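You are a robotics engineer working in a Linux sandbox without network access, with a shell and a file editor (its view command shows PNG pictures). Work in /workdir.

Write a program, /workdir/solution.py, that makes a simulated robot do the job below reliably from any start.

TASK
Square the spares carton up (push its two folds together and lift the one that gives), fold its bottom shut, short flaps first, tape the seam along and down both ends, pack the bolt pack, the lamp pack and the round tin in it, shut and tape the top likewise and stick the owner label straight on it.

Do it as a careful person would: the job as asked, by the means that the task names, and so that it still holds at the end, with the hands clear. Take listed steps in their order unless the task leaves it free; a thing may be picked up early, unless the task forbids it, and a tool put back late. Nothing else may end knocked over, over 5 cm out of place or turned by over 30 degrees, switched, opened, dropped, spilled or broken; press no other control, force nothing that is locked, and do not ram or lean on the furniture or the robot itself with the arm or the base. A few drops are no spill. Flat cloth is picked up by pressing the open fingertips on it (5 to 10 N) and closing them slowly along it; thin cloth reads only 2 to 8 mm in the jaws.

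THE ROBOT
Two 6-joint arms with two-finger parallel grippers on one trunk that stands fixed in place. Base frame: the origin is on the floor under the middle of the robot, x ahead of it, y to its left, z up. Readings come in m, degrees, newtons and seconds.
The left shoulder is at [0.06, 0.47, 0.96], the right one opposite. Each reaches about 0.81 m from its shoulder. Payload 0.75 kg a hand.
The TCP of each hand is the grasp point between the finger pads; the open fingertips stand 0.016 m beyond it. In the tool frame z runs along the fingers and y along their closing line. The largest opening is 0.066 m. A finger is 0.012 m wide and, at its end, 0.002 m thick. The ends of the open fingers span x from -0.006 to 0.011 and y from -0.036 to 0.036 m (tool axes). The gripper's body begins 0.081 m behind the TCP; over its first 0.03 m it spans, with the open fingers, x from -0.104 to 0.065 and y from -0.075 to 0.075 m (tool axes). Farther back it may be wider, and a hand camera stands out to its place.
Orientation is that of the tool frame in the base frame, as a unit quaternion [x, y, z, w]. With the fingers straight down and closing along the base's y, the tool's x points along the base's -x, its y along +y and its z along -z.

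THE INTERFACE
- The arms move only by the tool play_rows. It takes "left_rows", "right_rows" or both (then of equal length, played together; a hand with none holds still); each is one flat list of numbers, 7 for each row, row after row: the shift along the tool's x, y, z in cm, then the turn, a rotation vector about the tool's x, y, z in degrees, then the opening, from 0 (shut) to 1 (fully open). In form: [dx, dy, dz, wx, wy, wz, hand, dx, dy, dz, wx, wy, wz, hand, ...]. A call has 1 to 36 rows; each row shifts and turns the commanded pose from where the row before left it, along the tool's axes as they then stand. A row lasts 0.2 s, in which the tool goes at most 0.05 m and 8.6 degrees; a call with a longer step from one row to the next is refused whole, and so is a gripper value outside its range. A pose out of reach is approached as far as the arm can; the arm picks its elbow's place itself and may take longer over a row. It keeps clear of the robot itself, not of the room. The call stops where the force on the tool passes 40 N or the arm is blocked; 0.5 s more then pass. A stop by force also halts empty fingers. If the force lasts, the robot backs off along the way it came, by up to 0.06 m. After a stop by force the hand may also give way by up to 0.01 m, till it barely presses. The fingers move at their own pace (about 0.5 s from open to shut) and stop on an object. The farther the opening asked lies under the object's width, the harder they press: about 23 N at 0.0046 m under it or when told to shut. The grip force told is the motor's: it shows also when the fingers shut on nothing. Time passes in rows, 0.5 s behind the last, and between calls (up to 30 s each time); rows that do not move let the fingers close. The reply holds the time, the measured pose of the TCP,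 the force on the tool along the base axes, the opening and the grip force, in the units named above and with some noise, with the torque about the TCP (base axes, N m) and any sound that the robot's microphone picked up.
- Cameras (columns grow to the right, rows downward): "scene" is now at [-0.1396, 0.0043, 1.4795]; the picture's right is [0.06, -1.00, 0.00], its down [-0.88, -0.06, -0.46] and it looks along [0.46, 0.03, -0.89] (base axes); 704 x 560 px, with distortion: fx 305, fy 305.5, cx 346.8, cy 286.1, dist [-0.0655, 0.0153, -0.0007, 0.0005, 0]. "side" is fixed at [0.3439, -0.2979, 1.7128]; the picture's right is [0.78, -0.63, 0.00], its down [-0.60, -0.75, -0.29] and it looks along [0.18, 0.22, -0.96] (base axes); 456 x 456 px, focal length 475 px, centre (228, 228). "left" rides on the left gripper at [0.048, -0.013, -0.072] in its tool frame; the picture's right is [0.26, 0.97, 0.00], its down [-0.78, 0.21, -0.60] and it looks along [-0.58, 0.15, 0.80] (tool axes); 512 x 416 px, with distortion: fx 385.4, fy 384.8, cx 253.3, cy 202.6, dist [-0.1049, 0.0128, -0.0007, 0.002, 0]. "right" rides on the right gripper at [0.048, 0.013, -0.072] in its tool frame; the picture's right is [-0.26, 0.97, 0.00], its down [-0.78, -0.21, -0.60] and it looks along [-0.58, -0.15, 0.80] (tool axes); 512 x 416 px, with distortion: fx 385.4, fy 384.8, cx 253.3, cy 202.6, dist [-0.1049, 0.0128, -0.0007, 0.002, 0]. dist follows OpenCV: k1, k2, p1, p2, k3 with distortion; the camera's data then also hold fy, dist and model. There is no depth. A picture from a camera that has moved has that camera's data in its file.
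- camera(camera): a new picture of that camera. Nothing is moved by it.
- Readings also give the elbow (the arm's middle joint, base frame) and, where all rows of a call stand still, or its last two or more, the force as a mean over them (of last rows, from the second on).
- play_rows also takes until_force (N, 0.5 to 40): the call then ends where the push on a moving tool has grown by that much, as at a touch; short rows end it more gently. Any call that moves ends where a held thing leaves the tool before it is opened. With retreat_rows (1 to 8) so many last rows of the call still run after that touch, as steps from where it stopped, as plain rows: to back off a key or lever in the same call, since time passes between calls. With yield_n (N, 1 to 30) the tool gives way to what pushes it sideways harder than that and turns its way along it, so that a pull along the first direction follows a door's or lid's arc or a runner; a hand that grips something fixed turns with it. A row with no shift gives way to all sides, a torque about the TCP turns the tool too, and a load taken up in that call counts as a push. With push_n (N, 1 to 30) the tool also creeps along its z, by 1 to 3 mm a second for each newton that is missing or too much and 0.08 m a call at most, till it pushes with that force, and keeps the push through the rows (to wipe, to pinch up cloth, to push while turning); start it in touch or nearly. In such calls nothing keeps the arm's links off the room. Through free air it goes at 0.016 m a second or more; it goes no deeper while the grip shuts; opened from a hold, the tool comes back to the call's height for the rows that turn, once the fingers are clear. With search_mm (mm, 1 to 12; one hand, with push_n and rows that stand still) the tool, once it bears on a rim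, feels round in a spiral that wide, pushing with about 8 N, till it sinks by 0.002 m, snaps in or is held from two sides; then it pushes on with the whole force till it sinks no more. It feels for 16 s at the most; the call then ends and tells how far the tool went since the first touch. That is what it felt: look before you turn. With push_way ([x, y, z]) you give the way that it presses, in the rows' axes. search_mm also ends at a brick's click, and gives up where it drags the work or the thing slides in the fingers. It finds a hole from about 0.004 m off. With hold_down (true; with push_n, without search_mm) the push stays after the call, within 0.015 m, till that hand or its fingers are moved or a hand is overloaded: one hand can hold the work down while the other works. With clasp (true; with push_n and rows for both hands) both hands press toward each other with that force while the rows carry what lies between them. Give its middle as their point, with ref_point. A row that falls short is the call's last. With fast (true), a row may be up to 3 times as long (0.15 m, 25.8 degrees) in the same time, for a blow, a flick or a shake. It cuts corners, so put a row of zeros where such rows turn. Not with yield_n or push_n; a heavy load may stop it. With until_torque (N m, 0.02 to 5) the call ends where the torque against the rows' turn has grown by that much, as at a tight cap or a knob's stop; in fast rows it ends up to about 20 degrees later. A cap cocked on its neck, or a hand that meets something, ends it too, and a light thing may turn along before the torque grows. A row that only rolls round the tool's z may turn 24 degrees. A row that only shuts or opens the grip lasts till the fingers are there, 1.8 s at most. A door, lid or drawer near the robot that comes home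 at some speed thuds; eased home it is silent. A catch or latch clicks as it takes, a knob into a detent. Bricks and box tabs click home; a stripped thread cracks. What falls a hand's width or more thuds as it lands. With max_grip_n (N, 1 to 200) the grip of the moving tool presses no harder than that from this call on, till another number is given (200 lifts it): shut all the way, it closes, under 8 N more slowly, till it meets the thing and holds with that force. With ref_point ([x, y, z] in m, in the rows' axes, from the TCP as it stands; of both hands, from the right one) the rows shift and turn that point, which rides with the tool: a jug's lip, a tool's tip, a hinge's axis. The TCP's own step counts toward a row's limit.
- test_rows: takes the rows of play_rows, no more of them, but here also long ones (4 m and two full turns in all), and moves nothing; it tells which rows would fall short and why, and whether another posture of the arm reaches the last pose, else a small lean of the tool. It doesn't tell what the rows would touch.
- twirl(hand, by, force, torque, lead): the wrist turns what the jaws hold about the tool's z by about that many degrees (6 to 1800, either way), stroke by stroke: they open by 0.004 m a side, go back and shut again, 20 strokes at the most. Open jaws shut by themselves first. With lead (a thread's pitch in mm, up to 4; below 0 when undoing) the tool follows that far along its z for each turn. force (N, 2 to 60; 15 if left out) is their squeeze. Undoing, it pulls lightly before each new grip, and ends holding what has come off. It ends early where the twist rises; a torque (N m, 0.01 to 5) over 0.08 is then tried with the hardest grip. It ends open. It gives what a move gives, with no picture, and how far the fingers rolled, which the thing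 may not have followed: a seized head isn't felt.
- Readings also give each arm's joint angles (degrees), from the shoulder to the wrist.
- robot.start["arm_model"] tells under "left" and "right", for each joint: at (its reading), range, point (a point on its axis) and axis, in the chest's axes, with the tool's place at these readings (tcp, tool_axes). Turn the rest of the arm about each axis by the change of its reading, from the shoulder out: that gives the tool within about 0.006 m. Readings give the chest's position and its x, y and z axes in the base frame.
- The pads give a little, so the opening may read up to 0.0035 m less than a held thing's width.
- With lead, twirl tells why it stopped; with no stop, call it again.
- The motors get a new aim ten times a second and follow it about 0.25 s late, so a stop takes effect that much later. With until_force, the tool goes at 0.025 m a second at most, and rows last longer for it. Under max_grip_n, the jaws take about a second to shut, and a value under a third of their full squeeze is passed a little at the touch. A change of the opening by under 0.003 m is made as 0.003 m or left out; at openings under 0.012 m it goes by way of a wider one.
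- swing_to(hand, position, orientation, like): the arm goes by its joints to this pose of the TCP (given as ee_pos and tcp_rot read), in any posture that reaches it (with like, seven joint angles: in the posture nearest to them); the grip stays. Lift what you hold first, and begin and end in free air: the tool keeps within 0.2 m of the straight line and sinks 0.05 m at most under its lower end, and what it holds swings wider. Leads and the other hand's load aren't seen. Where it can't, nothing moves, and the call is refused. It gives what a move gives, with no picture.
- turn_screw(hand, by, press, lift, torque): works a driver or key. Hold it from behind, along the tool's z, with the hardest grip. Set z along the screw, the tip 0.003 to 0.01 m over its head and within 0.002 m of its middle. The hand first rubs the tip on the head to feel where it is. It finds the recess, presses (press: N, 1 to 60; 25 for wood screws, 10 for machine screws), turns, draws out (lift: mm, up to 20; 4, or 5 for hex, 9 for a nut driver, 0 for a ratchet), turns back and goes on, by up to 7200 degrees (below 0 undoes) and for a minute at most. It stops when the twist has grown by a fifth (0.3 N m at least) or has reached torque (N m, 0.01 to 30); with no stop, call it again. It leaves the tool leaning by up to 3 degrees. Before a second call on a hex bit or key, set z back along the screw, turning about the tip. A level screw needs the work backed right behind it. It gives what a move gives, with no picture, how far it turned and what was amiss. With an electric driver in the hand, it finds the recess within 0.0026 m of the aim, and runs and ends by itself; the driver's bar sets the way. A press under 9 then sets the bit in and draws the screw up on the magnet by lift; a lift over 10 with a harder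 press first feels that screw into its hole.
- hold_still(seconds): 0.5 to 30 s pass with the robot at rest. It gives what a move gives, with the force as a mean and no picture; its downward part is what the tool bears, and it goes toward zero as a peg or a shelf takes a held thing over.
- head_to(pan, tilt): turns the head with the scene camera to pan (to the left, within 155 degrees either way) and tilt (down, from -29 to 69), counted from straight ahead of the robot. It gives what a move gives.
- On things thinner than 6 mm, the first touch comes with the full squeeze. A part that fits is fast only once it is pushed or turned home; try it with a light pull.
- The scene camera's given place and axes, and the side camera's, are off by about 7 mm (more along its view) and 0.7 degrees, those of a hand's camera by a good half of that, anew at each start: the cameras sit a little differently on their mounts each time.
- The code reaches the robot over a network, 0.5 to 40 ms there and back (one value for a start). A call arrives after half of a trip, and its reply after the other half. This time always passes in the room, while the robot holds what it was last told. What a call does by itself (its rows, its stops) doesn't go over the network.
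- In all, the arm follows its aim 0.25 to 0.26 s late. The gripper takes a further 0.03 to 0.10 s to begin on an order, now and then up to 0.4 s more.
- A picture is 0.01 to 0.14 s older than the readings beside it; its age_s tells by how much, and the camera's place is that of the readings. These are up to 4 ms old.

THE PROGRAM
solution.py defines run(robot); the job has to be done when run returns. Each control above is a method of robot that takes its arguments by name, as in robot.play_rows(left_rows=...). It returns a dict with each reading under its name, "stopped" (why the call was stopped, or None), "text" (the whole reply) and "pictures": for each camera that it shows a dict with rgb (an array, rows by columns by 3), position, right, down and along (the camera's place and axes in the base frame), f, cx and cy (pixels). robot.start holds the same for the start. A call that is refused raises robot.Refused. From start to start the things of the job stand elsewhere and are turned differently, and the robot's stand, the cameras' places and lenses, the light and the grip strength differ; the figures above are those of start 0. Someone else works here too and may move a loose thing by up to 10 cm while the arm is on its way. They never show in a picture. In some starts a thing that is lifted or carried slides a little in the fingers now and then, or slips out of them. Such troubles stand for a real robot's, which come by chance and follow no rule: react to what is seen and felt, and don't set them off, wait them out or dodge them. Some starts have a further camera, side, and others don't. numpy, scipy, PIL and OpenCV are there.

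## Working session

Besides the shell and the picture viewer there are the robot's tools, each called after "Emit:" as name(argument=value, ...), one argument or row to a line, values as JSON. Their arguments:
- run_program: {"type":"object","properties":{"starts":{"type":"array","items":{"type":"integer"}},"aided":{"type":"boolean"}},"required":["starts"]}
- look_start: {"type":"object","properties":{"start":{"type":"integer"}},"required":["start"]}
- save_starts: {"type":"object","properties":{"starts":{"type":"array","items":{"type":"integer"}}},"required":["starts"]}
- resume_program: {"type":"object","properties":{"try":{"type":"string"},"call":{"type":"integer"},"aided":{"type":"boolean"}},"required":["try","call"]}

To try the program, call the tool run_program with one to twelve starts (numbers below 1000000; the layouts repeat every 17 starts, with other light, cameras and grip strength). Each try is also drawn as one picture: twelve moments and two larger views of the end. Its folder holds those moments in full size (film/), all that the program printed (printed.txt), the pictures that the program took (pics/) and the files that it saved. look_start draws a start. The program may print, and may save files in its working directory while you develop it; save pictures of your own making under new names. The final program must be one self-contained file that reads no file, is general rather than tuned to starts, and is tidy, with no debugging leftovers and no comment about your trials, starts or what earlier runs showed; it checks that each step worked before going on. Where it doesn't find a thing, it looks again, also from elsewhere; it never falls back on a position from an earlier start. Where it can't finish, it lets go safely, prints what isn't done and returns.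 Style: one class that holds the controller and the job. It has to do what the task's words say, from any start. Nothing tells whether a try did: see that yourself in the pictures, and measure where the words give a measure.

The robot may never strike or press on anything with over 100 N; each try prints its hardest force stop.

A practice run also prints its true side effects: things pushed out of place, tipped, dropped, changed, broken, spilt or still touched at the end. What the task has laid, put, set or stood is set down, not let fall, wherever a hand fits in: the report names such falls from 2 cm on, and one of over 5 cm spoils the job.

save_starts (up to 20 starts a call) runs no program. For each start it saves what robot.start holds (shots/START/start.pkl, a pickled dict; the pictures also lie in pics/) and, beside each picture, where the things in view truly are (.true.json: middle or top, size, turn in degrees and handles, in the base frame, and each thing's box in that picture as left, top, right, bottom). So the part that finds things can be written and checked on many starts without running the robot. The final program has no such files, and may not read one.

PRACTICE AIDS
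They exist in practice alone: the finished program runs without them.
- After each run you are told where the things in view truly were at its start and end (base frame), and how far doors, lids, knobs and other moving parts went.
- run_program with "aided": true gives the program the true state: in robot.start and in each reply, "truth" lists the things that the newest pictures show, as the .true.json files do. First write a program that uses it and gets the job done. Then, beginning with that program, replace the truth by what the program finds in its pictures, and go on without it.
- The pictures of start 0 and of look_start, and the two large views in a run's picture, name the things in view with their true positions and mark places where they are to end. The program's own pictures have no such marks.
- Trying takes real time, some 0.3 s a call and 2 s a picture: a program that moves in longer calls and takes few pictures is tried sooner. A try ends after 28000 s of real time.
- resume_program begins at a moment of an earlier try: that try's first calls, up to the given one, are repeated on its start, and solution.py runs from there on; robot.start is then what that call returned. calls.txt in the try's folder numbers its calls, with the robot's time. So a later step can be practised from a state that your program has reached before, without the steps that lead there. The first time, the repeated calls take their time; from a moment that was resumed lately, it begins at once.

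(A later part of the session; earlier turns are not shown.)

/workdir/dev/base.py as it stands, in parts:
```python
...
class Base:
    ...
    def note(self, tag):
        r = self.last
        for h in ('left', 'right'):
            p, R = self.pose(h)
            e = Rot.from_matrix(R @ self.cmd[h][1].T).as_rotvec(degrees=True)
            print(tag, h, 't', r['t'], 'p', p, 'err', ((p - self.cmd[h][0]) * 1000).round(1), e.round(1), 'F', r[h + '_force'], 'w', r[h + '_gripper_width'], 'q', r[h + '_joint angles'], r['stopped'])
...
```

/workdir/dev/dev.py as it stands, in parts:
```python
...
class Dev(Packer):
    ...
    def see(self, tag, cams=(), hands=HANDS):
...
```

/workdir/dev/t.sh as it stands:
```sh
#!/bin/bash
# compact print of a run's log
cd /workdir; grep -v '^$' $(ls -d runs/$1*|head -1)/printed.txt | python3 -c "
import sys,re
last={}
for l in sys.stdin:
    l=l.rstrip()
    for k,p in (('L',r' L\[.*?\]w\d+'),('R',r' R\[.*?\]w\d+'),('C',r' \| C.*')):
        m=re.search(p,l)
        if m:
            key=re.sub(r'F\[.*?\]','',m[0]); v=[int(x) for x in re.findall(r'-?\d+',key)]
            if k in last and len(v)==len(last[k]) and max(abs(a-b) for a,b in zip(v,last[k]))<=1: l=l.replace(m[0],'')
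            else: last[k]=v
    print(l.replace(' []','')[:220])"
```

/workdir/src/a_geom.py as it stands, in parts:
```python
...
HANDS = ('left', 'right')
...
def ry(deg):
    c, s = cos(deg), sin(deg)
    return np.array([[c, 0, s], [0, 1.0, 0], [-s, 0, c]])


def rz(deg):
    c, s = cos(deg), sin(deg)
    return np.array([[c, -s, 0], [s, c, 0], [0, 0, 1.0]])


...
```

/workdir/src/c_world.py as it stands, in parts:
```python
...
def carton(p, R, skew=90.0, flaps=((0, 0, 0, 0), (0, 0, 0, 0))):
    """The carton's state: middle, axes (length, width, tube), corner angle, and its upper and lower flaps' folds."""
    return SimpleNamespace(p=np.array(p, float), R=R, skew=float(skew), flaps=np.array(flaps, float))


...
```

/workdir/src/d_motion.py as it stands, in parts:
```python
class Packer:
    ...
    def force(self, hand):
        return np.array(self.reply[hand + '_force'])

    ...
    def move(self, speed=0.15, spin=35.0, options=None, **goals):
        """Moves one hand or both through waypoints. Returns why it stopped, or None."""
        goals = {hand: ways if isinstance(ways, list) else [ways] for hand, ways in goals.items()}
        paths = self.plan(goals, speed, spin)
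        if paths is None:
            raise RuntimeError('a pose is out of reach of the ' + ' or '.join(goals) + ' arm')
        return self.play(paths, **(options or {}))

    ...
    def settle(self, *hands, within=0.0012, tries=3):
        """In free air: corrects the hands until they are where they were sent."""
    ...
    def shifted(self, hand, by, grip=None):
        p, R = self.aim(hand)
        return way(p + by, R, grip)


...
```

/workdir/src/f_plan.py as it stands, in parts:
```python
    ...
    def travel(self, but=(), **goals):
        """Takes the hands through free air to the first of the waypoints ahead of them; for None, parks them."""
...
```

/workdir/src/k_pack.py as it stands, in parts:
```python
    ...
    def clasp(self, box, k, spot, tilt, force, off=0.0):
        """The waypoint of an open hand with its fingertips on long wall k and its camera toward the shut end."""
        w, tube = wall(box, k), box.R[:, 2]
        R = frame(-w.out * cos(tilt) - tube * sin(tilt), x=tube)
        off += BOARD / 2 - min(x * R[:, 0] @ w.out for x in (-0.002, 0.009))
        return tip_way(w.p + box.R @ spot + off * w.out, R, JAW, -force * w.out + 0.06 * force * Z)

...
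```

View /workdir/v/a.png

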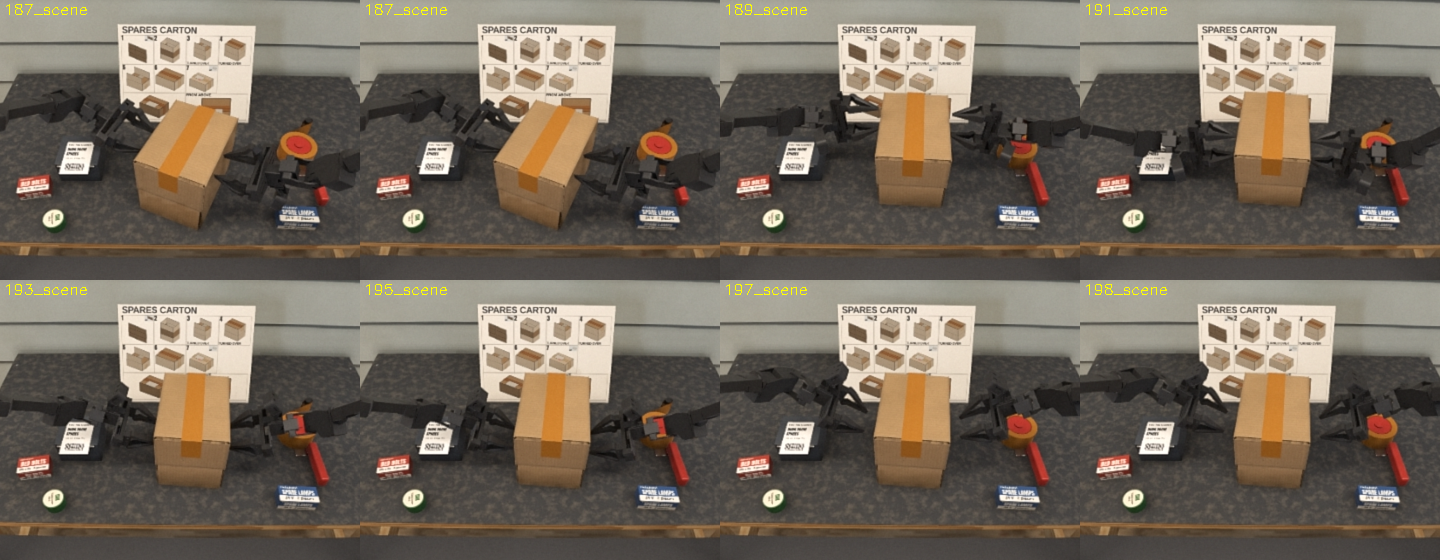

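```bash
cd /workdir && cat > dev/e31.py <<'E'
RESUME = ('056_start1', 158)
def main(b):
    box = b.box = carton([0.501, -0.051, 0.856], rz(175), 90, [[90] * 4, [0] * 4])
    spot = np.array([0.0, 0, 0.0])
    def W(lift, tilt, f, off=0.0, roll=0, back=0):
        return {h: [b.clasp(carton(box.p + lift * Z - back * X, box.R @ ry(roll)), k, spot, tilt, g, off) for g in np.atleast_1d(f)] for h, k in (('left', 3), ('right', 1))}
    def go(tag, *a, **k):
        b.move(speed=0.04, **W(*a, **k)); b.note(tag); print('      Fz', [b.force(h)[2] for h in HANDS])
    b.travel(**W(0.01, 20, 0, 0.02)); b.settle(*HANDS)
    b.note('0', ['scene'])
    go('free up', 0.03, 20, 0, 0.005)
    go('free down', 0.01, 20, 0, 0.005)
    go('touch', 0.0, 20, 0)
    go('15', 0.0, 20, [3, 6, 8, 10, 12, 13, 14, 15])
    go('up', 0.03, 20, 15)
    go('down', 0.01, 20, 15)
    go('up', 0.07, 10, 15, back=0.05)
    for r in (15, 30, 45, 0): go(f'roll {r}', 0.07, 5, 15, roll=r, back=0.05)
    go('down', 0.0, 20, 15, back=0.05)
QUIET = True
E
./mk dev/e31.py && timeout 200 python3 dev/fake.py; bash dev/t.sh 024_start1 | tail -7 | cut -c1-150
```

```text
163 0, 164 free up,       Fz [np.float64(0.0), np.float64(0.0)]
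165 free down,       Fz [np.float64(0.0), np.float64(0.0)]
166 touch,       Fz [np.float64(0.0), np.float64(0.0)]
167 15,       Fz [np.float64(0.0), np.float64(0.0)]
168 up,       Fz [np.float64(0.0), np.float64(0.0)]
169 down,       Fz [np.float64(0.0), np.float64(0.0)]
170 up,       Fz [np.float64(0.0), np.float64(0.0)]
171 roll 15,       Fz [np.float64(0.0), np.float64(0.0)]
172 roll 30,       Fz [np.float64(0.0), np.float64(0.0)]
173 roll 45,       Fz [np.float64(0.0), np.float64(0.0)]
174 roll 0,       Fz [np.float64(0.0), np.float64(0.0)]
175 down,       Fz [np.float64(0.0), np.float64(0.0)]

robot time 32 cpu 2
least room between the arms [] palm {}
#49 sync
chose right 0.0105
#55 scooped L[294 472 1061]e[0 0 2]F[1 -1 -3]w0 R[357 -86 856]e[-1 -1 0]F[1 1 -3]w66 | C[461 -68 779] h93 r-0 t93 s36
#56 pinched R[359 -85 861]e[2 0 5]F[0 -1 -3]w4 | C[468 -61 781] h88 r0 t115 s2 bb-14 ft2 lt-2
#58 hangs R[386 -57 1027]e[0 -1 -1]F[-8 -8 -4]w3 | C[343 -44 889] h90 r-1 t4 s148 bb-3
#59 stands R[506 -57 987]e[1 -1 14]F[-12 -10 4]w3 | C[445 -43 862] h91 r0 t10 s146 bb7 bt4 rb-4 rt-2
#64 sync | C[418 -44 856] h91 r-0 t0 s146
```

Emit:
resume_program(
  try="056_start1",
  call=158,
  aided=true,
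)

```text
start 1: the program ran to its end; ended at 312 s after 16 calls; force stops 1, the hardest at 40 N; side effects: spares carton is still touched; picture: runs/057_start1/film.png
truly, at the start (base frame, m): spares carton middle [0.445, 0.05, 0.722], turned -90.0 degrees; bolt pack middle [0.424, 0.384, 0.737], turned -80.0 degrees; spares carton inside top [0.4, 0.05, 0.808], turned -90.0 degrees; lamp pack middle [0.333, -0.32, 0.74], turned -93.0 degrees; round tin middle [0.318, 0.305, 0.735], turned -167.0 degrees; owner label middle [0.485, 0.265, 0.795], turned -90.0 degrees; spares carton back bottom flap middle [0.351, -0.12, 0.732], turned to 0.0 degrees (shut 90.0, open 0.0); label feeder middle [0.511, 0.265, 0.757], turned -90.0 degrees; spares carton left bottom flap middle [0.355, 0.085, 0.729], turned to 0.0 degrees (shut 90.0, open 0.0); spares carton left wall middle [0.445, 0.085, 0.729], turned to 2.0 degrees (shut 90.0, open 0.0); spares carton front bottom flap middle [0.351, 0.05, 0.722], turned to 0.0 degrees (shut 90.0, open 0.0); spares carton back wall middle [0.445, -0.12, 0.732], turned to 178.0 degrees (shut 90.0, open 0.0); spares carton left top flap middle [0.535, 0.085, 0.729], turned to 0.0 degrees (shut 90.0, open 0.0); spares carton front top flap middle [0.539, 0.05, 0.722], turned to 0.0 degrees (shut 90.0, open 0.0); spares carton back top flap middle [0.539, -0.12, 0.732], turned to 0.0 degrees (shut 90.0, open 0.0)
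truly, at the end (base frame, m): spares carton middle [0.461, -0.134, 0.857], turned -4.0 degrees; bolt pack middle [0.424, 0.384, 0.737], turned -80.0 degrees; spares carton inside top [0.467, -0.048, 0.901], turned -4.0 degrees; lamp pack middle [0.333, -0.32, 0.74], turned -93.0 degrees; round tin middle [0.318, 0.305, 0.735], turned -167.0 degrees; owner label middle [0.485, 0.265, 0.795], turned -90.0 degrees; spares carton back wall middle [0.474, 0.039, 0.857], turned to 90.2 degrees (shut 90.0, open 0.0); spares carton back bottom flap middle [0.471, -0.004, 0.907], turned to 90.2 degrees (shut 90.0, open 0.0); spares carton front bottom flap middle [0.464, -0.091, 0.907], turned to 90.2 degrees (shut 90.0, open 0.0); spares carton front top flap middle [0.461, -0.134, 0.763], turned to 0.1 degrees (shut 90.0, open 0.0); spares carton back top flap middle [0.474, 0.038, 0.763], turned to 1.1 degrees (shut 90.0, open 0.0); spares carton left bottom flap middle [0.389, -0.042, 0.899], turned to 95.9 degrees (shut 90.0, open 0.0); spares carton right bottom flap middle [0.546, -0.053, 0.903], turned to 89.9 degrees (shut 90.0, open 0.0); spares carton left wall middle [0.346, -0.038, 0.856], turned to 89.8 degrees (shut 90.0, open 0.0); spares carton left top flap middle [0.345, -0.038, 0.767], turned to -0.9 degrees (shut 90.0, open 0.0); label feeder middle [0.511, 0.265, 0.757], turned -90.0 degrees
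truly, parts that move: spares carton back bottom flap turns from 90 (shut) to 0 (open) degrees: 0 at the start, 0 to 90.3 on the way, 90.2 at the end; spares carton left bottom flap turns from 90 (shut) to 0 (open) degrees: 0 at the start, 0 to 96.8 on the way, 95.9 at the end; spares carton left wall turns from 90 (shut) to 0 (open) degrees: 2 at the start, 2 to 89.8 on the way, 89.8 at the end; spares carton front bottom flap turns from 90 (shut) to 0 (open) degrees: 0 at the start, 0 to 90.3 on the way, 90.2 at the end; spares carton back wall turns from 90 (shut) to 0 (open) degrees: 178 at the start, 90.2 to 178 on the way, 90.2 at the end; spares carton left top flap turns from 90 (shut) to 0 (open) degrees: 0 at the start, -1.3 to 0 on the way, -0.9 at the end; spares carton front top flap turns from 90 (shut) to 0 (open) degrees: 0 at the start, 0 to 1.3 on the way, 0.1 at the end; spares carton back top flap turns from 90 (shut) to 0 (open) degrees: 0 at the start, 0 to 1.1 on the way, 1.1 at the end
```

```bash
cd /workdir && bash dev/t.sh 057 | sed 's/ bb90.*//; s/np.float64//g'
```

```text
#162 0 L[513 75 871]e[1 -1 0]F[-8 4 2]w66 R[491 -178 872]e[1 -1 0]F[-8 -3 2]w66 | C[501 -51 856] h175 r-0 t0 s90
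#163 free up L[510 59 891]e[-1 -1 0]F[0 0 -4]w66 R[492 -163 891]e[1 -1 0]F[-2 -1 -4]w66
      Fz [(-4.5), (-4.4)]
#164 free down L[510 59 873]e[-1 -1 1]F[-8 4 3]w66 R[492 -161 873]e[1 1 2]F[-6 -2 3]w66 | C[501 -48 856] h175 r-0 t0 s90
      Fz [(3.0), (3.0)]
#165 touch L[512 56 862]e[1 1 0]F[-10 7 4]w66 R[493 -159 860]e[2 -2 -1]F[-8 -7 3]w66 | C[501 -46 856] h175 r-0 t0 s90
      Fz [(4.3), (3.3)]
#166 15 L[513 56 863]e[2 1 2]F[-5 23 2]w66
      Fz [(2.5), (2.3)]
#167 up L[512 57 894]e[2 2 3]F[6 16 -4]w66 R[495 -158 892]e[3 -1 0]F[5 -17 -6]w66
      Fz [(-4.1), (-5.8)]
#168 down L[511 57 874]e[1 2 3]F[-4 22 4]w66 R[493 -158 873]e[2 -1 2]F[-6 -21 3]w66
      Fz [(3.8), (2.6)]
#169 up L[461 57 931]e[1 2 3]F[12 15 -5]w66 R[445 -157 930]e[3 -1 1]F[7 -17 -5]w66 | C[464 -48 898] h176 r0 t0 s90
      Fz [(-5.0), (-4.8)]
#170 roll 15 L[460 56 929]e[1 2 2]F[2 21 3]w66 | C[471 -48 901] h176 r-14 t14 s90
      Fz [(2.6), (2.4)]
#171 roll 30 | C[477 -48 906] h176 r-29 t29 s90
      Fz [(-5.4), (-2.0)]
#172 roll 45 | C[483 -49 915] h175 r-44 t44 s90
      Fz [(-5.3), (0.2)]
#173 roll 0 L[459 56 929]e[-1 3 1]F[-8 25 2]w66 R[443 -157 928]e[2 -1 1]F[-10 -22 2]w66 | C[462 -47 897] h176 r1 t1 s90
      Fz [(2.3), (1.9)]
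   #174 stopped in row 9 (right hand): the force on the tool passed its limit at 40 N
#174 down L[465 56 885]e[0 0 0]F[6 -3 -3]w66 R[449 -159 880]e[0 0 0]F[4 1 -5]w66 | C[467 -47 857] h176 r0 t0 s90
      Fz [(-3.2), (-4.8)]
```

```bash
cd /workdir && cat > dev/e31.py <<'E'
RESUME = ('057_start1', 174)
def main(b):
    box = b.box = carton([0.467, -0.047, 0.856], rz(176), 90, [[90] * 4, [0] * 4])
    spot = np.array([0.0, 0, -0.025])
    def W(lift, tilt, f, off=0.0, roll=180):
        return {h: [b.clasp(carton(box.p + lift * Z, box.R @ ry(roll)), k, spot, tilt, g, off) for g in np.atleast_1d(f)] for h, k in (('left', 3), ('right', 1))}
    def go(tag, *a, **k):
        b.move(speed=0.04, **W(*a, **k))
        if tag: b.see(tag, hands=[])
    b.move(left=b.shifted('left', [0, 0.03, 0.04]), right=b.shifted('right', [0, -0.03, 0.04]))
    b.travel(**W(0.0, 0, 0, 0.025)); b.settle(*HANDS)
    b.note('0', ['scene'])
    for tilt in (10, 5, 0, -5, -10, -15, -20, -30):
        go('', 0.0, tilt, 0, 0.003)
        go('', 0.0, tilt, [0, 3, 6, 8])
        go(f'up {tilt}', 0.012, tilt, 8)
        go('', 0.0, tilt, 8)
QUIET = True
E
./mk dev/e31.py && timeout 200 python3 dev/fake.py
```

```text
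179 0, 182 up 10, 186 up 5, 190 up 0, 194 up -5, 198 up -10, 202 up -15, 206 up -20, 210 up -30, 
robot time 47 cpu 1
least room between the arms [] palm {}
```

```bash
cd /workdir && cat dev/e31.py && ls src dev && wc -l src/*.py
```

```text
RESUME = ('057_start1', 174)
def main(b):
    box = b.box = carton([0.467, -0.047, 0.856], rz(176), 90, [[90] * 4, [0] * 4])
    spot = np.array([0.0, 0, -0.025])
    def W(lift, tilt, f, off=0.0, roll=180):
        return {h: [b.clasp(carton(box.p + lift * Z, box.R @ ry(roll)), k, spot, tilt, g, off) for g in np.atleast_1d(f)] for h, k in (('left', 3), ('right', 1))}
    def go(tag, *a, **k):
        b.move(speed=0.04, **W(*a, **k))
        if tag: b.see(tag, hands=[])
    b.move(left=b.shifted('left', [0, 0.03, 0.04]), right=b.shifted('right', [0, -0.03, 0.04]))
    b.travel(**W(0.0, 0, 0, 0.025)); b.settle(*HANDS)
    b.note('0', ['scene'])
    for tilt in (10, 5, 0, -5, -10, -15, -20, -30):
        go('', 0.0, tilt, 0, 0.003)
        go('', 0.0, tilt, [0, 3, 6, 8])
        go(f'up {tilt}', 0.012, tilt, 8)
        go('', 0.0, tilt, 8)
QUIET = True
dev:
ba.py
ba2.py
ba3.py
ba4.py
base.py
cam.py
dev.py
dog.py
e1.py
e10.py
e11.py
e12.py
e13.py
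e14.py
e15.py
e16.py
e17.py
e18.py
e19.py
e2.py
e20.py
e21.py
e22.py
e23.py
e24.py
e25.py
e26.py
e27.py
e28.py
e29.py
e3.py
e30.py
e31.py
e4.py
e5.py
e6.py
e7.py
e8.py
e9.py
fake.py
fg.py
fr.py
fr2.py
kin.py
lib.py
lib2.py
m.py
maps.py
p.sh
pick.py
t.sh
truth.py
verbose.py
x.py

src:
a_geom.py
b_camera.py
c_world.py
d_motion.py
e_see.py
f_plan.py
h_square.py
i_fold.py
j_tape.py
k_pack.py
  145 src/a_geom.py
  149 src/b_camera.py
  102 src/c_world.py
  195 src/d_motion.py
  128 src/e_see.py
  134 src/f_plan.py
  133 src/h_square.py
  146 src/i_fold.py
   91 src/j_tape.py
   38 src/k_pack.py
 1261 total
```

Emit:
resume_program(
  try="057_start1",
  call=174,
  aided=true,
)

```text
start 1: the program ran to its end; ended at 353 s after 38 calls; force stops 1, the hardest at 40 N; side effects: spares carton is still touched; spares carton back is still touched; picture: runs/058_start1/film.png
truly, at the start (base frame, m): spares carton middle [0.445, 0.05, 0.722], turned -90.0 degrees; bolt pack middle [0.424, 0.384, 0.737], turned -80.0 degrees; spares carton inside top [0.4, 0.05, 0.808], turned -90.0 degrees; lamp pack middle [0.333, -0.32, 0.74], turned -93.0 degrees; round tin middle [0.318, 0.305, 0.735], turned -167.0 degrees; owner label middle [0.485, 0.265, 0.795], turned -90.0 degrees; spares carton back bottom flap middle [0.351, -0.12, 0.732], turned to 0.0 degrees (shut 90.0, open 0.0); label feeder middle [0.511, 0.265, 0.757], turned -90.0 degrees; spares carton left bottom flap middle [0.355, 0.085, 0.729], turned to 0.0 degrees (shut 90.0, open 0.0); spares carton left wall middle [0.445, 0.085, 0.729], turned to 2.0 degrees (shut 90.0, open 0.0); spares carton front bottom flap middle [0.351, 0.05, 0.722], turned to 0.0 degrees (shut 90.0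, open 0.0); spares carton back wall middle [0.445, -0.12, 0.732], turned to 178.0 degrees (shut 90.0, open 0.0); spares carton left top flap middle [0.535, 0.085, 0.729], turned to 0.0 degrees (shut 90.0, open 0.0); spares carton front top flap middle [0.539, 0.05, 0.722], turned to 0.0 degrees (shut 90.0, open 0.0); spares carton back top flap middle [0.539, -0.12, 0.732], turned to 0.0 degrees (shut 90.0, open 0.0)
truly, at the end (base frame, m): spares carton middle [0.462, -0.13, 0.856], turned -3.0 degrees; bolt pack middle [0.424, 0.384, 0.737], turned -80.0 degrees; spares carton inside top [0.467, -0.043, 0.901], turned -3.0 degrees; lamp pack middle [0.333, -0.32, 0.74], turned -93.0 degrees; round tin middle [0.318, 0.305, 0.735], turned -167.0 degrees; owner label middle [0.485, 0.265, 0.795], turned -90.0 degrees; spares carton back wall middle [0.473, 0.044, 0.856], turned to 90.2 degrees (shut 90.0, open 0.0); spares carton front bottom flap middle [0.465, -0.087, 0.907], turned to 90.1 degrees (shut 90.0, open 0.0); spares carton back bottom flap middle [0.47, 0.001, 0.907], turned to 90.1 degrees (shut 90.0, open 0.0); spares carton right bottom flap middle [0.546, -0.048, 0.903], turned to 89.9 degrees (shut 90.0, open 0.0); spares carton back top flap middle [0.473, 0.043, 0.763], turned to 1.2 degrees (shut 90.0, open 0.0); spares carton front top flap middle [0.462, -0.129, 0.763], turned to 0.7 degrees (shut 90.0, open 0.0); spares carton left bottom flap middle [0.389, -0.038, 0.899], turned to 95.8 degrees (shut 90.0, open 0.0); spares carton left wall middle [0.346, -0.036, 0.856], turned to 89.8 degrees (shut 90.0, open 0.0); spares carton left top flap middle [0.345, -0.036, 0.767], turned to -0.9 degrees (shut 90.0, open 0.0); label feeder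 middle [0.511, 0.265, 0.757], turned -90.0 degrees
truly, parts that move: spares carton back bottom flap turns from 90 (shut) to 0 (open) degrees: 0 at the start, 0 to 90.2 on the way, 90.1 at the end; spares carton left bottom flap turns from 90 (shut) to 0 (open) degrees: 0 at the start, 0 to 95.9 on the way, 95.8 at the end; spares carton left wall turns from 90 (shut) to 0 (open) degrees: 2 at the start, 2 to 89.8 on the way, 89.8 at the end; spares carton front bottom flap turns from 90 (shut) to 0 (open) degrees: 0 at the start, 0 to 90.2 on the way, 90.1 at the end; spares carton back wall turns from 90 (shut) to 0 (open) degrees: 178 at the start, 90.2 to 178 on the way, 90.2 at the end; spares carton left top flap turns from 90 (shut) to 0 (open) degrees: 0 at the start, -0.9 to 0 on the way, -0.9 at the end; spares carton front top flap turns from 90 (shut) to 0 (open) degrees: 0 at the start, 0 to 0.7 on the way, 0.7 at the end; spares carton back top flap turns from 90 (shut) to 0 (open) degrees: 0 at the start, 0 to 1.5 on the way, 1.2 at the end
```

```bash
cd /workdir && bash dev/t.sh 058; cat src/a_geom.py src/b_camera.py src/c_world.py
```

```text
#180 0 L[477 82 883]e[1 -1 2]F[8 -3 -6]w66 R[457 -176 879]e[-1 0 -2]F[3 2 -6]w66 | C[467 -47 856] h176 r0 t0 s90 bb90 fb90 lb96 rb90
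#183 up 10 | C[470 -44 868] h177 r0 t2 s90 bb90 fb90 lb96 rb90
#187 up 5 | C[469 -43 868] h177 r-0 t0 s90 bb90 fb90 lb96 rb90
#191 up 0
#195 up -5
#199 up -10
#203 up -15
#207 up -20 | C[467 -44 856] h177 r0 t0 s90 bb90 fb90 lb96 rb90
#211 up -30
"""Erects, tapes, packs, closes and labels the spares carton with two arms."""
import itertools
import re
from types import SimpleNamespace

import cv2
import numpy as np
from scipy.optimize import least_squares
from scipy.spatial.transform import Rotation

X, Y, Z = np.eye(3)
HANDS = ('left', 'right')
TABLE = 0.72

# The arms: geometry, joint limits, servo stiffness (N m / rad) and lag (degrees).
SIDE = {'left': -1.0, 'right': 1.0}
SHOULDER = {'left': np.array([0.06, 0.47, 0.96]), 'right': np.array([0.06, -0.47, 0.96])}
UPPER, FORE, HAND, CRANK = 0.3058, 0.3, 0.1997, 11.23
LIMITS = np.array([[-172, 172], [-101, 69], [14, 175], [-172, 172], [-102, 123], [-172, 172]], float)
STIFFNESS = np.array([65.0, 150.0, 150.0, 80.0, 100.0, 15.0])
FRICTION = np.array([0.24, 0.10, 0.19, 0.15, 0.12, 0.33])
LOAD_FRICTION = np.array([0.0, 0.095, 0.085, 0.0, 0.0, 0.0])
DROOP = np.array([0.0, 0.16, 0.14, 0.7, 0.4, 0.0])
TIP, JAW = 0.016, 0.066
PARKED = np.array([0.0, -25.0, 115.0, 0.0, 88.0, 0.0])
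SURVEY = np.array([[58, -17, 136, -75, 41, -60], [45, -20, 120, -40, 55, -79], [54, 44, 60, -59, 108, -73],
                   [23, 39, 50, 26, 109, -18], [6, 30, 75, 62, 96, 26], [29, 25, 58, 7, 98, 108],
                   [35, 15, 80, 0, 100, 60], [-12, 12, 95, 50, 80, 30], [8, 15, 80, -10, 100, 0]], float)


# ------------------------------------------------------------------ geometry

def unit(v):
    v = np.asarray(v, float)
    return v / np.linalg.norm(v)


def frame(z, y=None, x=None):
    """Axes (as columns) with the given z, and y or x as near as possible to the given one."""
    z = unit(z)
    if y is None:
        y = np.cross(z, x)
    x = unit(np.cross(y, z))
    return np.column_stack([x, np.cross(z, x), z])


def cos(deg):
    return np.cos(np.radians(deg))


def sin(deg):
    return np.sin(np.radians(deg))


def rx(deg):
    c, s = cos(deg), sin(deg)
    return np.array([[1.0, 0, 0], [0, c, -s], [0, s, c]])


def ry(deg):
    c, s = cos(deg), sin(deg)
    return np.array([[c, 0, s], [0, 1.0, 0], [-s, 0, c]])


def rz(deg):
    c, s = cos(deg), sin(deg)
    return np.array([[c, -s, 0], [s, c, 0], [0, 0, 1.0]])


def turned(vector):
    """The rotation matrix of a rotation vector in degrees."""
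    return cv2.Rodrigues(np.radians(np.asarray(vector, float)))[0]


def turn_of(R):
    """The rotation vector, in degrees, of a rotation matrix."""
    return Rotation.from_matrix(R).as_rotvec(degrees=True)


def heading(v):
    return float(np.degrees(np.arctan2(v[1], v[0])))


def wrap(deg, period=360.0):
    return (deg + period / 2) % period - period / 2


def chain(hand, q):
    """The TCP, the tool's axes, and a point and an axis of each joint."""
    s = SIDE[hand]
    R1 = rz(s * q[0])
    elbow = SHOULDER[hand] + UPPER * (R1 @ ry(q[1] + CRANK))[:, 2]
    R3 = R1 @ ry(q[1] + q[2])
    wrist = elbow + FORE * R3[:, 2]
    R5 = R3 @ rz(s * q[3]) @ ry(q[4])
    R = R5 @ rz(s * q[5])
    points = np.array([SHOULDER[hand], SHOULDER[hand], elbow, wrist, wrist, wrist])
    axes = np.array([s * Z, R1[:, 1], R1[:, 1], s * R3[:, 2], R5[:, 1], s * R[:, 2]])
    return wrist + HAND * R[:, 2], R, points, axes


def fk(hand, q):
    return chain(hand, q)[:2]


def ik(hand, p, R, near=None):
    """Joint angles for a tool pose, or None: the wrist bent down, or as near as can be to `near`."""
    s = SIDE[hand]
    w = np.asarray(p) - HAND * R[:, 2] - SHOULDER[hand]
    c = (w @ w - UPPER ** 2 - FORE ** 2) / (2 * UPPER * FORE)
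    if abs(c) > 1:
        return None
    e = np.arccos(c)
    lean = np.arctan2(np.hypot(w[0], w[1]), w[2]) - np.arctan2(FORE * np.sin(e), UPPER + FORE * np.cos(e))
    q1, q2, q3 = heading(w), np.degrees(lean) - CRANK, np.degrees(e) + CRANK
    M = (rz(q1) @ ry(q2 + q3)).T @ R
    q = np.array([s * q1, q2, q3, s * heading(M[:, 2]), np.degrees(np.arccos(np.clip(M[2, 2], -1, 1))),
                  s * heading([-M[2, 0], M[2, 1]])])
    return q if near is None else min(q, flipped(q), key=lambda a: np.abs(a - near).sum())


def flipped(q):
    """The other posture of the wrist that gives the same tool pose."""
    return np.array([*q[:3], wrap(q[3] + 180), -q[4], wrap(q[5] + 180)])


def margin(q):
    """How far, in degrees, a posture is from the nearest joint limit."""
    return -99.0 if q is None else float(min((q - LIMITS[:, 0]).min(), (LIMITS[:, 1] - q).min()))


def way(p, R, grip=None, push=(0, 0, 0)):
    """A waypoint: tool pose, opening in m (None keeps it) and the force to push with."""
    return SimpleNamespace(p=np.asarray(p, float), R=R, grip=grip, push=np.asarray(push, float))


def tip_way(p, R, grip=None, push=(0, 0, 0)):
    """A waypoint given by the place of the fingertips."""
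    return way(np.asarray(p, float) - TIP * R[:, 2], R, grip, push)



def moved(w, by, grip=None):
    return way(w.p + by, w.R, w.grip if grip is None else grip)

# ------------------------------------------------------------------- cameras

def mounted(hand, error=np.zeros(6)):
    """Place and axes of a hand's camera in the tool frame."""
    s = SIDE[hand]
    axes = frame([-0.5772, -0.1531 * s, 0.8021], y=[-0.7752, -0.2062 * s, -0.5972])
    return np.array([0.0485, 0.0128 * s, -0.0725]) + error[:3], turned(error[3:]) @ axes


def looking(hand, eye, target, up):
    """The tool pose whose camera looks from the eye at the target, the picture's bottom toward `up`."""
    c, C = mounted(hand)
    R = frame(np.subtract(target, eye), y=up) @ C.T
    return way(eye - R @ c, R)


def view_of(picture):
    u, _, vt = np.linalg.svd(np.column_stack([picture['right'], picture['down'], picture['along']]))
    K = np.array([[picture['f'], 0, picture['cx']], [0, picture.get('fy', picture['f']), picture['cy']], [0, 0, 1.0]])
    return SimpleNamespace(rgb=np.ascontiguousarray(picture['rgb']), p=np.array(picture['position'], float), R=u @ vt,
                           K=K, dist=np.array(picture.get('dist', np.zeros(5)), float),
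                           free=np.ones(picture['rgb'].shape[:2], np.uint8))


def project(view, points):
    c = (np.asarray(points, float) - view.p) @ view.R
    depth = np.maximum(c[..., 2], 1e-3)
    x, y = c[..., 0] / depth, c[..., 1] / depth
    k1, k2, p1, p2, k3 = view.dist
    r2 = np.minimum(x * x + y * y, 2.5)
    k = 1 + r2 * (k1 + r2 * (k2 + r2 * k3))
    xs, ys = np.clip(x, -2, 2), np.clip(y, -2, 2)
    u = x * k + 2 * p1 * xs * ys + p2 * (r2 + 2 * xs * xs)
    v = y * k + p1 * (r2 + 2 * ys * ys) + 2 * p2 * xs * ys
    return np.stack([u * view.K[0, 0] + view.K[0, 2], v * view.K[1, 1] + view.K[1, 2]], -1)


def rays(view, pixels):
    flat = cv2.undistortPointsIter(np.asarray(pixels, float).reshape(-1, 1, 2), view.K, view.dist, None, None,
                                   (3, 20, 1e-6))[:, 0]
    return np.column_stack([flat, np.ones(len(flat))]) @ view.R.T


def on_level(view, pixels, z):
    d = rays(view, pixels)
    return view.p + d * ((z - view.p[2]) / np.minimum(d[:, 2], -1e-3))[:, None]


def sample(image, pixels):
    """Bilinear samples of an image, zero outside it."""
    flat = np.clip(np.asarray(pixels, np.float32), -9, 9999).reshape(-1, 2)
    padded = np.resize(flat, (-(-len(flat) // 512), 512, 2))
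    values = cv2.remap(image, padded[..., 0], padded[..., 1], cv2.INTER_LINEAR)
    return values.reshape(-1, *image.shape[2:])[:len(flat)].reshape(*np.shape(pixels)[:-1], *image.shape[2:])


def level_grid(x0, x1, y0, y1, z, step):
    return np.stack(np.broadcast_arrays(np.arange(x1, x0, -step)[:, None], np.arange(y1, y0, -step)[None], z), -1)


def finger_points(opening):
    """The corners of both fingers in the tool frame."""
    one = np.array([[x, y, z] for z, xs, ys in ((TIP, (-0.002, 0.009), (0, 0.002)),
                                               (-0.036, (-0.023, 0.026), (0.003, 0.025)),
                                               (-0.055, (-0.028, 0.030), (0.004, 0.027)),
                                               (-0.078, (-0.021, 0.021), (0.006, 0.027)))
                    for x in xs for y in ys]) + [0, opening / 2, 0]
    return one, one * [1, -1, 1]


def block(xs, ys, zs):
    return np.array([[x, y, z] for x in xs for y in ys for z in zs], float)


HAND_BLOCKS = (block((-0.024, 0.024), (-0.075, 0.075), (-0.102, -0.078)),
               block((0.024, 0.066), (-0.022, 0.022), (-0.097, -0.074)),
               block((-0.106, -0.035), (-0.025, 0.025), (-0.150, -0.098)),
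               block((-0.035, 0.028), (-0.035, 0.035), (-0.215, -0.100)))


def peak(a, b, c):
    """Where the parabola through three neighbouring values tops, from the middle one."""
    return 0.5 * (a - c) / np.minimum(a - 2 * b + c, -1e-9)


def outline_mask(view, points, grow=0):
    """The picture of the convex body with these corners."""
    mask = np.zeros(view.free.shape, np.uint8)
    points = np.asarray(points)
    t = np.linspace(0, 1, 9)[:, None, None, None]
    dense = (points[:, None] * t + points[None] * (1 - t)).reshape(-1, 3)
    dense = dense[(dense - view.p) @ view.R[:, 2] > 0.004]
    if len(dense) > 2:
        hull = cv2.convexHull(np.clip(project(view, dense), -5000, 5000).round().astype(np.int32))
        cv2.fillConvexPoly(mask, hull, 1)
        if grow:
            cv2.polylines(mask, [hull], True, 1, 2 * grow)
    return mask


def grain(view, grid, fine, coarse):
    """The table's mottling as seen from above, and where the bare table shows."""
    pixels = project(view, grid)
    rgb = sample(view.rgb, pixels).astype(np.float32)
    soft = cv2.GaussianBlur(rgb, (0, 0), 2 * fine)
    top = soft.max(2)
    seen = (sample(view.free * 255, pixels) > 250) & (top - soft.min(2) < 0.3 * top + 4)
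    seen &= (grid - view.p) @ -Z > 0.4 * np.linalg.norm(grid - view.p, axis=-1)
    if seen.any():
        seen &= top < 1.9 * np.median(top[seen])
    level = np.log(rgb.mean(2) + 8)

    def blur(sigma):
        weight = seen.astype(np.float32)
        return cv2.GaussianBlur(level * weight, (0, 0), sigma) / (cv2.GaussianBlur(weight, (0, 0), sigma) + 1e-3)

    return (blur(fine) - blur(coarse)) * seen, seen.astype(np.uint8)


def table_matches(views):
    """Spots of the table seen in two views: the views' numbers and the rays in each camera's axes."""
    step = 0.0015
    grid = level_grid(0.18, 0.98, -0.7, 0.7, TABLE, step)
    sift, found = cv2.SIFT_create(1200, contrastThreshold=0.02), []
    for view in views:
        texture, seen = grain(view, grid, 0.7, 14)
        keys, codes = sift.detectAndCompute(np.clip(128 + 450 * texture, 0, 255).astype(np.uint8),
                                            cv2.erode(seen, np.ones((9, 9))))
        at = np.array([key.pt for key in keys]).reshape(-1, 2)
        spots = grid[0, 0] - step * np.column_stack([at[:, 1], at[:, 0], np.zeros(len(at))])
        found.append((spots[:, :2].astype(np.float32), (spots - view.p) @ view.R, codes))
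    matcher, matches = cv2.BFMatcher(), []
    for i, (spots_i, rays_i, codes_i) in enumerate(found):
        for j, (spots_j, rays_j, codes_j) in enumerate(found[:i]):
            if min(len(spots_i), len(spots_j)) < 20:
                continue
            near = ((np.abs(spots_i[:, None, 0] - spots_j[None, :, 0]) < 0.11)
                    & (np.abs(spots_i[:, None, 1] - spots_j[None, :, 1]) < 0.11)).astype(np.uint8)
            pairs = np.array([(m[0].queryIdx, m[0].trainIdx) for m in matcher.knnMatch(codes_i, codes_j, 2, mask=near)
                              if len(m) == 2 and m[0].distance < 0.75 * m[1].distance])
            if len(pairs) < 14:
                continue
            H, inliers = cv2.findHomography(spots_i[pairs[:, 0]], spots_j[pairs[:, 1]], cv2.RANSAC, 0.0012)
            if H is not None and inliers.sum() >= 14:
                pairs = pairs[inliers.ravel() > 0]
                matches += [(i, j, rays_i[a], rays_j[b]) for a, b in pairs[::-(-len(pairs) // 40)]]
    return [np.array(column) for column in zip(*matches)]



# ------------------------------------------------------ the things of the job

# The carton: inner length and width, height of the long and short walls, flap length and board thickness.
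LONG, SHORT, HIGH, LOW, FLAP, BOARD = 0.24, 0.17, 0.101, 0.093, 0.086, 0.0035
# The heading of the seam, toward the robot and its left, at which both arms reach all flaps and the tape's whole run.
SEAM = 155.0


def body(p, R, size):
    return SimpleNamespace(p=np.array(p, float), R=R, size=np.array(size, float))


def carton(p, R, skew=90.0, flaps=((0, 0, 0, 0), (0, 0, 0, 0))):
    """The carton's state: middle, axes (length, width, tube), corner angle, and its upper and lower flaps' folds."""
    return SimpleNamespace(p=np.array(p, float), R=R, skew=float(skew), flaps=np.array(flaps, float))


def lying(fold, yaw, skew):
    """The carton on its front wall, by the middle of its left fold on the table."""
    R = rz(yaw) @ np.column_stack([Y, Z, X])
    return carton(fold + R @ [-(LONG + SHORT * cos(skew)) / 2, BOARD + SHORT * sin(skew) / 2, 0], R, skew)


def wall(box, k):
    """Wall k (0 and 2 are the short ones): its middle, outward and lengthwise directions, length and height."""
    across = np.array([-cos(box.skew), sin(box.skew), 0])
    sign = 1 if k < 2 else -1
    if k % 2:
        middle, out, length, height = across * SHORT / 2, Y, LONG, HIGH
    else:
        middle, out, length, height = X * LONG / 2, np.cross(across, Z), SHORT, LOW
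    middle = box.p + sign * box.R @ (middle + out * BOARD / 2)
    return SimpleNamespace(p=middle, hinge=middle + box.R[:, 2] * height / 2, out=sign * box.R @ out,
                           along=sign * box.R @ np.cross(Z, out), length=length, height=height)


def flap(box, k, fold):
    """Wall k with the directions of its upper flap at this fold: from the crease to the edge, and off its outside."""
    w, tube = wall(box, k), box.R[:, 2]
    w.reach, w.face = tube * cos(fold) - w.out * sin(fold), w.out * cos(fold) + tube * sin(fold)
    return w


def panels(box):
    """The four walls, the four upper flaps and the four lower flaps as thin bodies."""
    walls, tube = [wall(box, k) for k in range(4)], box.R[:, 2]
    parts = [body(w.p, frame(w.out, y=tube), (w.length, w.height, BOARD)) for w in walls]
    for up, folds in zip((tube, -tube), box.flaps):
        for w, fold in zip(walls, folds):
            reach = up * cos(fold) - w.out * sin(fold)
            parts.append(body(w.p + up * w.height / 2 + reach * FLAP / 2,
                              frame(w.out * cos(fold) + up * sin(fold), y=reach), (w.length - 0.006, FLAP, BOARD)))
    return parts


def skin(corners, step=0.014):
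    """Points all over a six-sided body whose corners are ordered as block() orders them."""
    c = np.reshape(corners, (2, 2, 2, 3))
    shares = [np.linspace(0, 1, 2 + int(np.linalg.norm(np.diff(c, axis=k), axis=-1).max() / step)) for k in range(3)]
    points = np.einsum('ia,jb,kc,abcd->ijkd', *(np.column_stack([1 - t, t]) for t in shares), c)
    outer = np.ones(points.shape[:3], bool)
    outer[1:-1, 1:-1, 1:-1] = False
    return points[outer]


def corners_of(thing):
    return thing.p + block(*np.outer(thing.size, (-0.5, 0.5))) @ thing.R.T


FINGER_SKIN = np.vstack([skin(finger_points(0)[0][k:k + 8], 0.008) for k in (0, 4, 8)])
PALM_SKIN = np.vstack([skin(corners) for corners in HAND_BLOCKS])
FURNITURE = (body((0.7, 0, TABLE - 0.1), np.eye(3), (1.1, 2, 0.2)), body((-0.1, 0, 0.73), np.eye(3), (0.56, 1.3, 0.2)))


def finger_skin(opening):
    finger = FINGER_SKIN + [0, opening / 2, 0]
    return np.vstack([finger, finger * [1, -1, 1]])


def hand_skin(opening):
    return np.vstack([finger_skin(opening), PALM_SKIN])


def gap(points, bodies):
    """The least distance of the points from the bodies; below zero inside one."""
    least, middle = 0.1, points.mean(0)
    radius = np.linalg.norm(points - middle, axis=1).max()
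    for thing in bodies:
        if np.linalg.norm(np.maximum(np.abs((middle - thing.p) @ thing.R) - thing.size / 2, 0)) < radius + least:
            d = np.abs((points - thing.p) @ thing.R) - thing.size / 2
            least = min(least, (np.linalg.norm(np.maximum(d, 0), axis=1) + np.minimum(d.max(1), 0)).min())
    return least



# The tape gun, in its own axes as it lies on its side: x from the handle to the roller, z up.
GUN_GRIP, GUN_BALANCE, GUN_MASS = np.array([-0.053, -0.017, -0.004]), np.array([0.025, -0.003, 0.0]), 0.36
ROLLER, ROLLER_RADIUS, ROLL = np.array([0.142, -0.051, 0.0]), 0.012, np.array([0.038, 0.011, 0.0])
GUN_SKIN = np.vstack([skin(block((-0.153, -0.022), (-0.027, -0.007), (-0.015, 0.015))),
                      skin(block((0.09, 0.154), (-0.063, -0.02), (-0.028, 0.026))),
                      [ROLL + rz(a) @ [0.052, 0, z] for a in range(0, 360, 15) for z in (-0.028, 0, 0.028)]])
```

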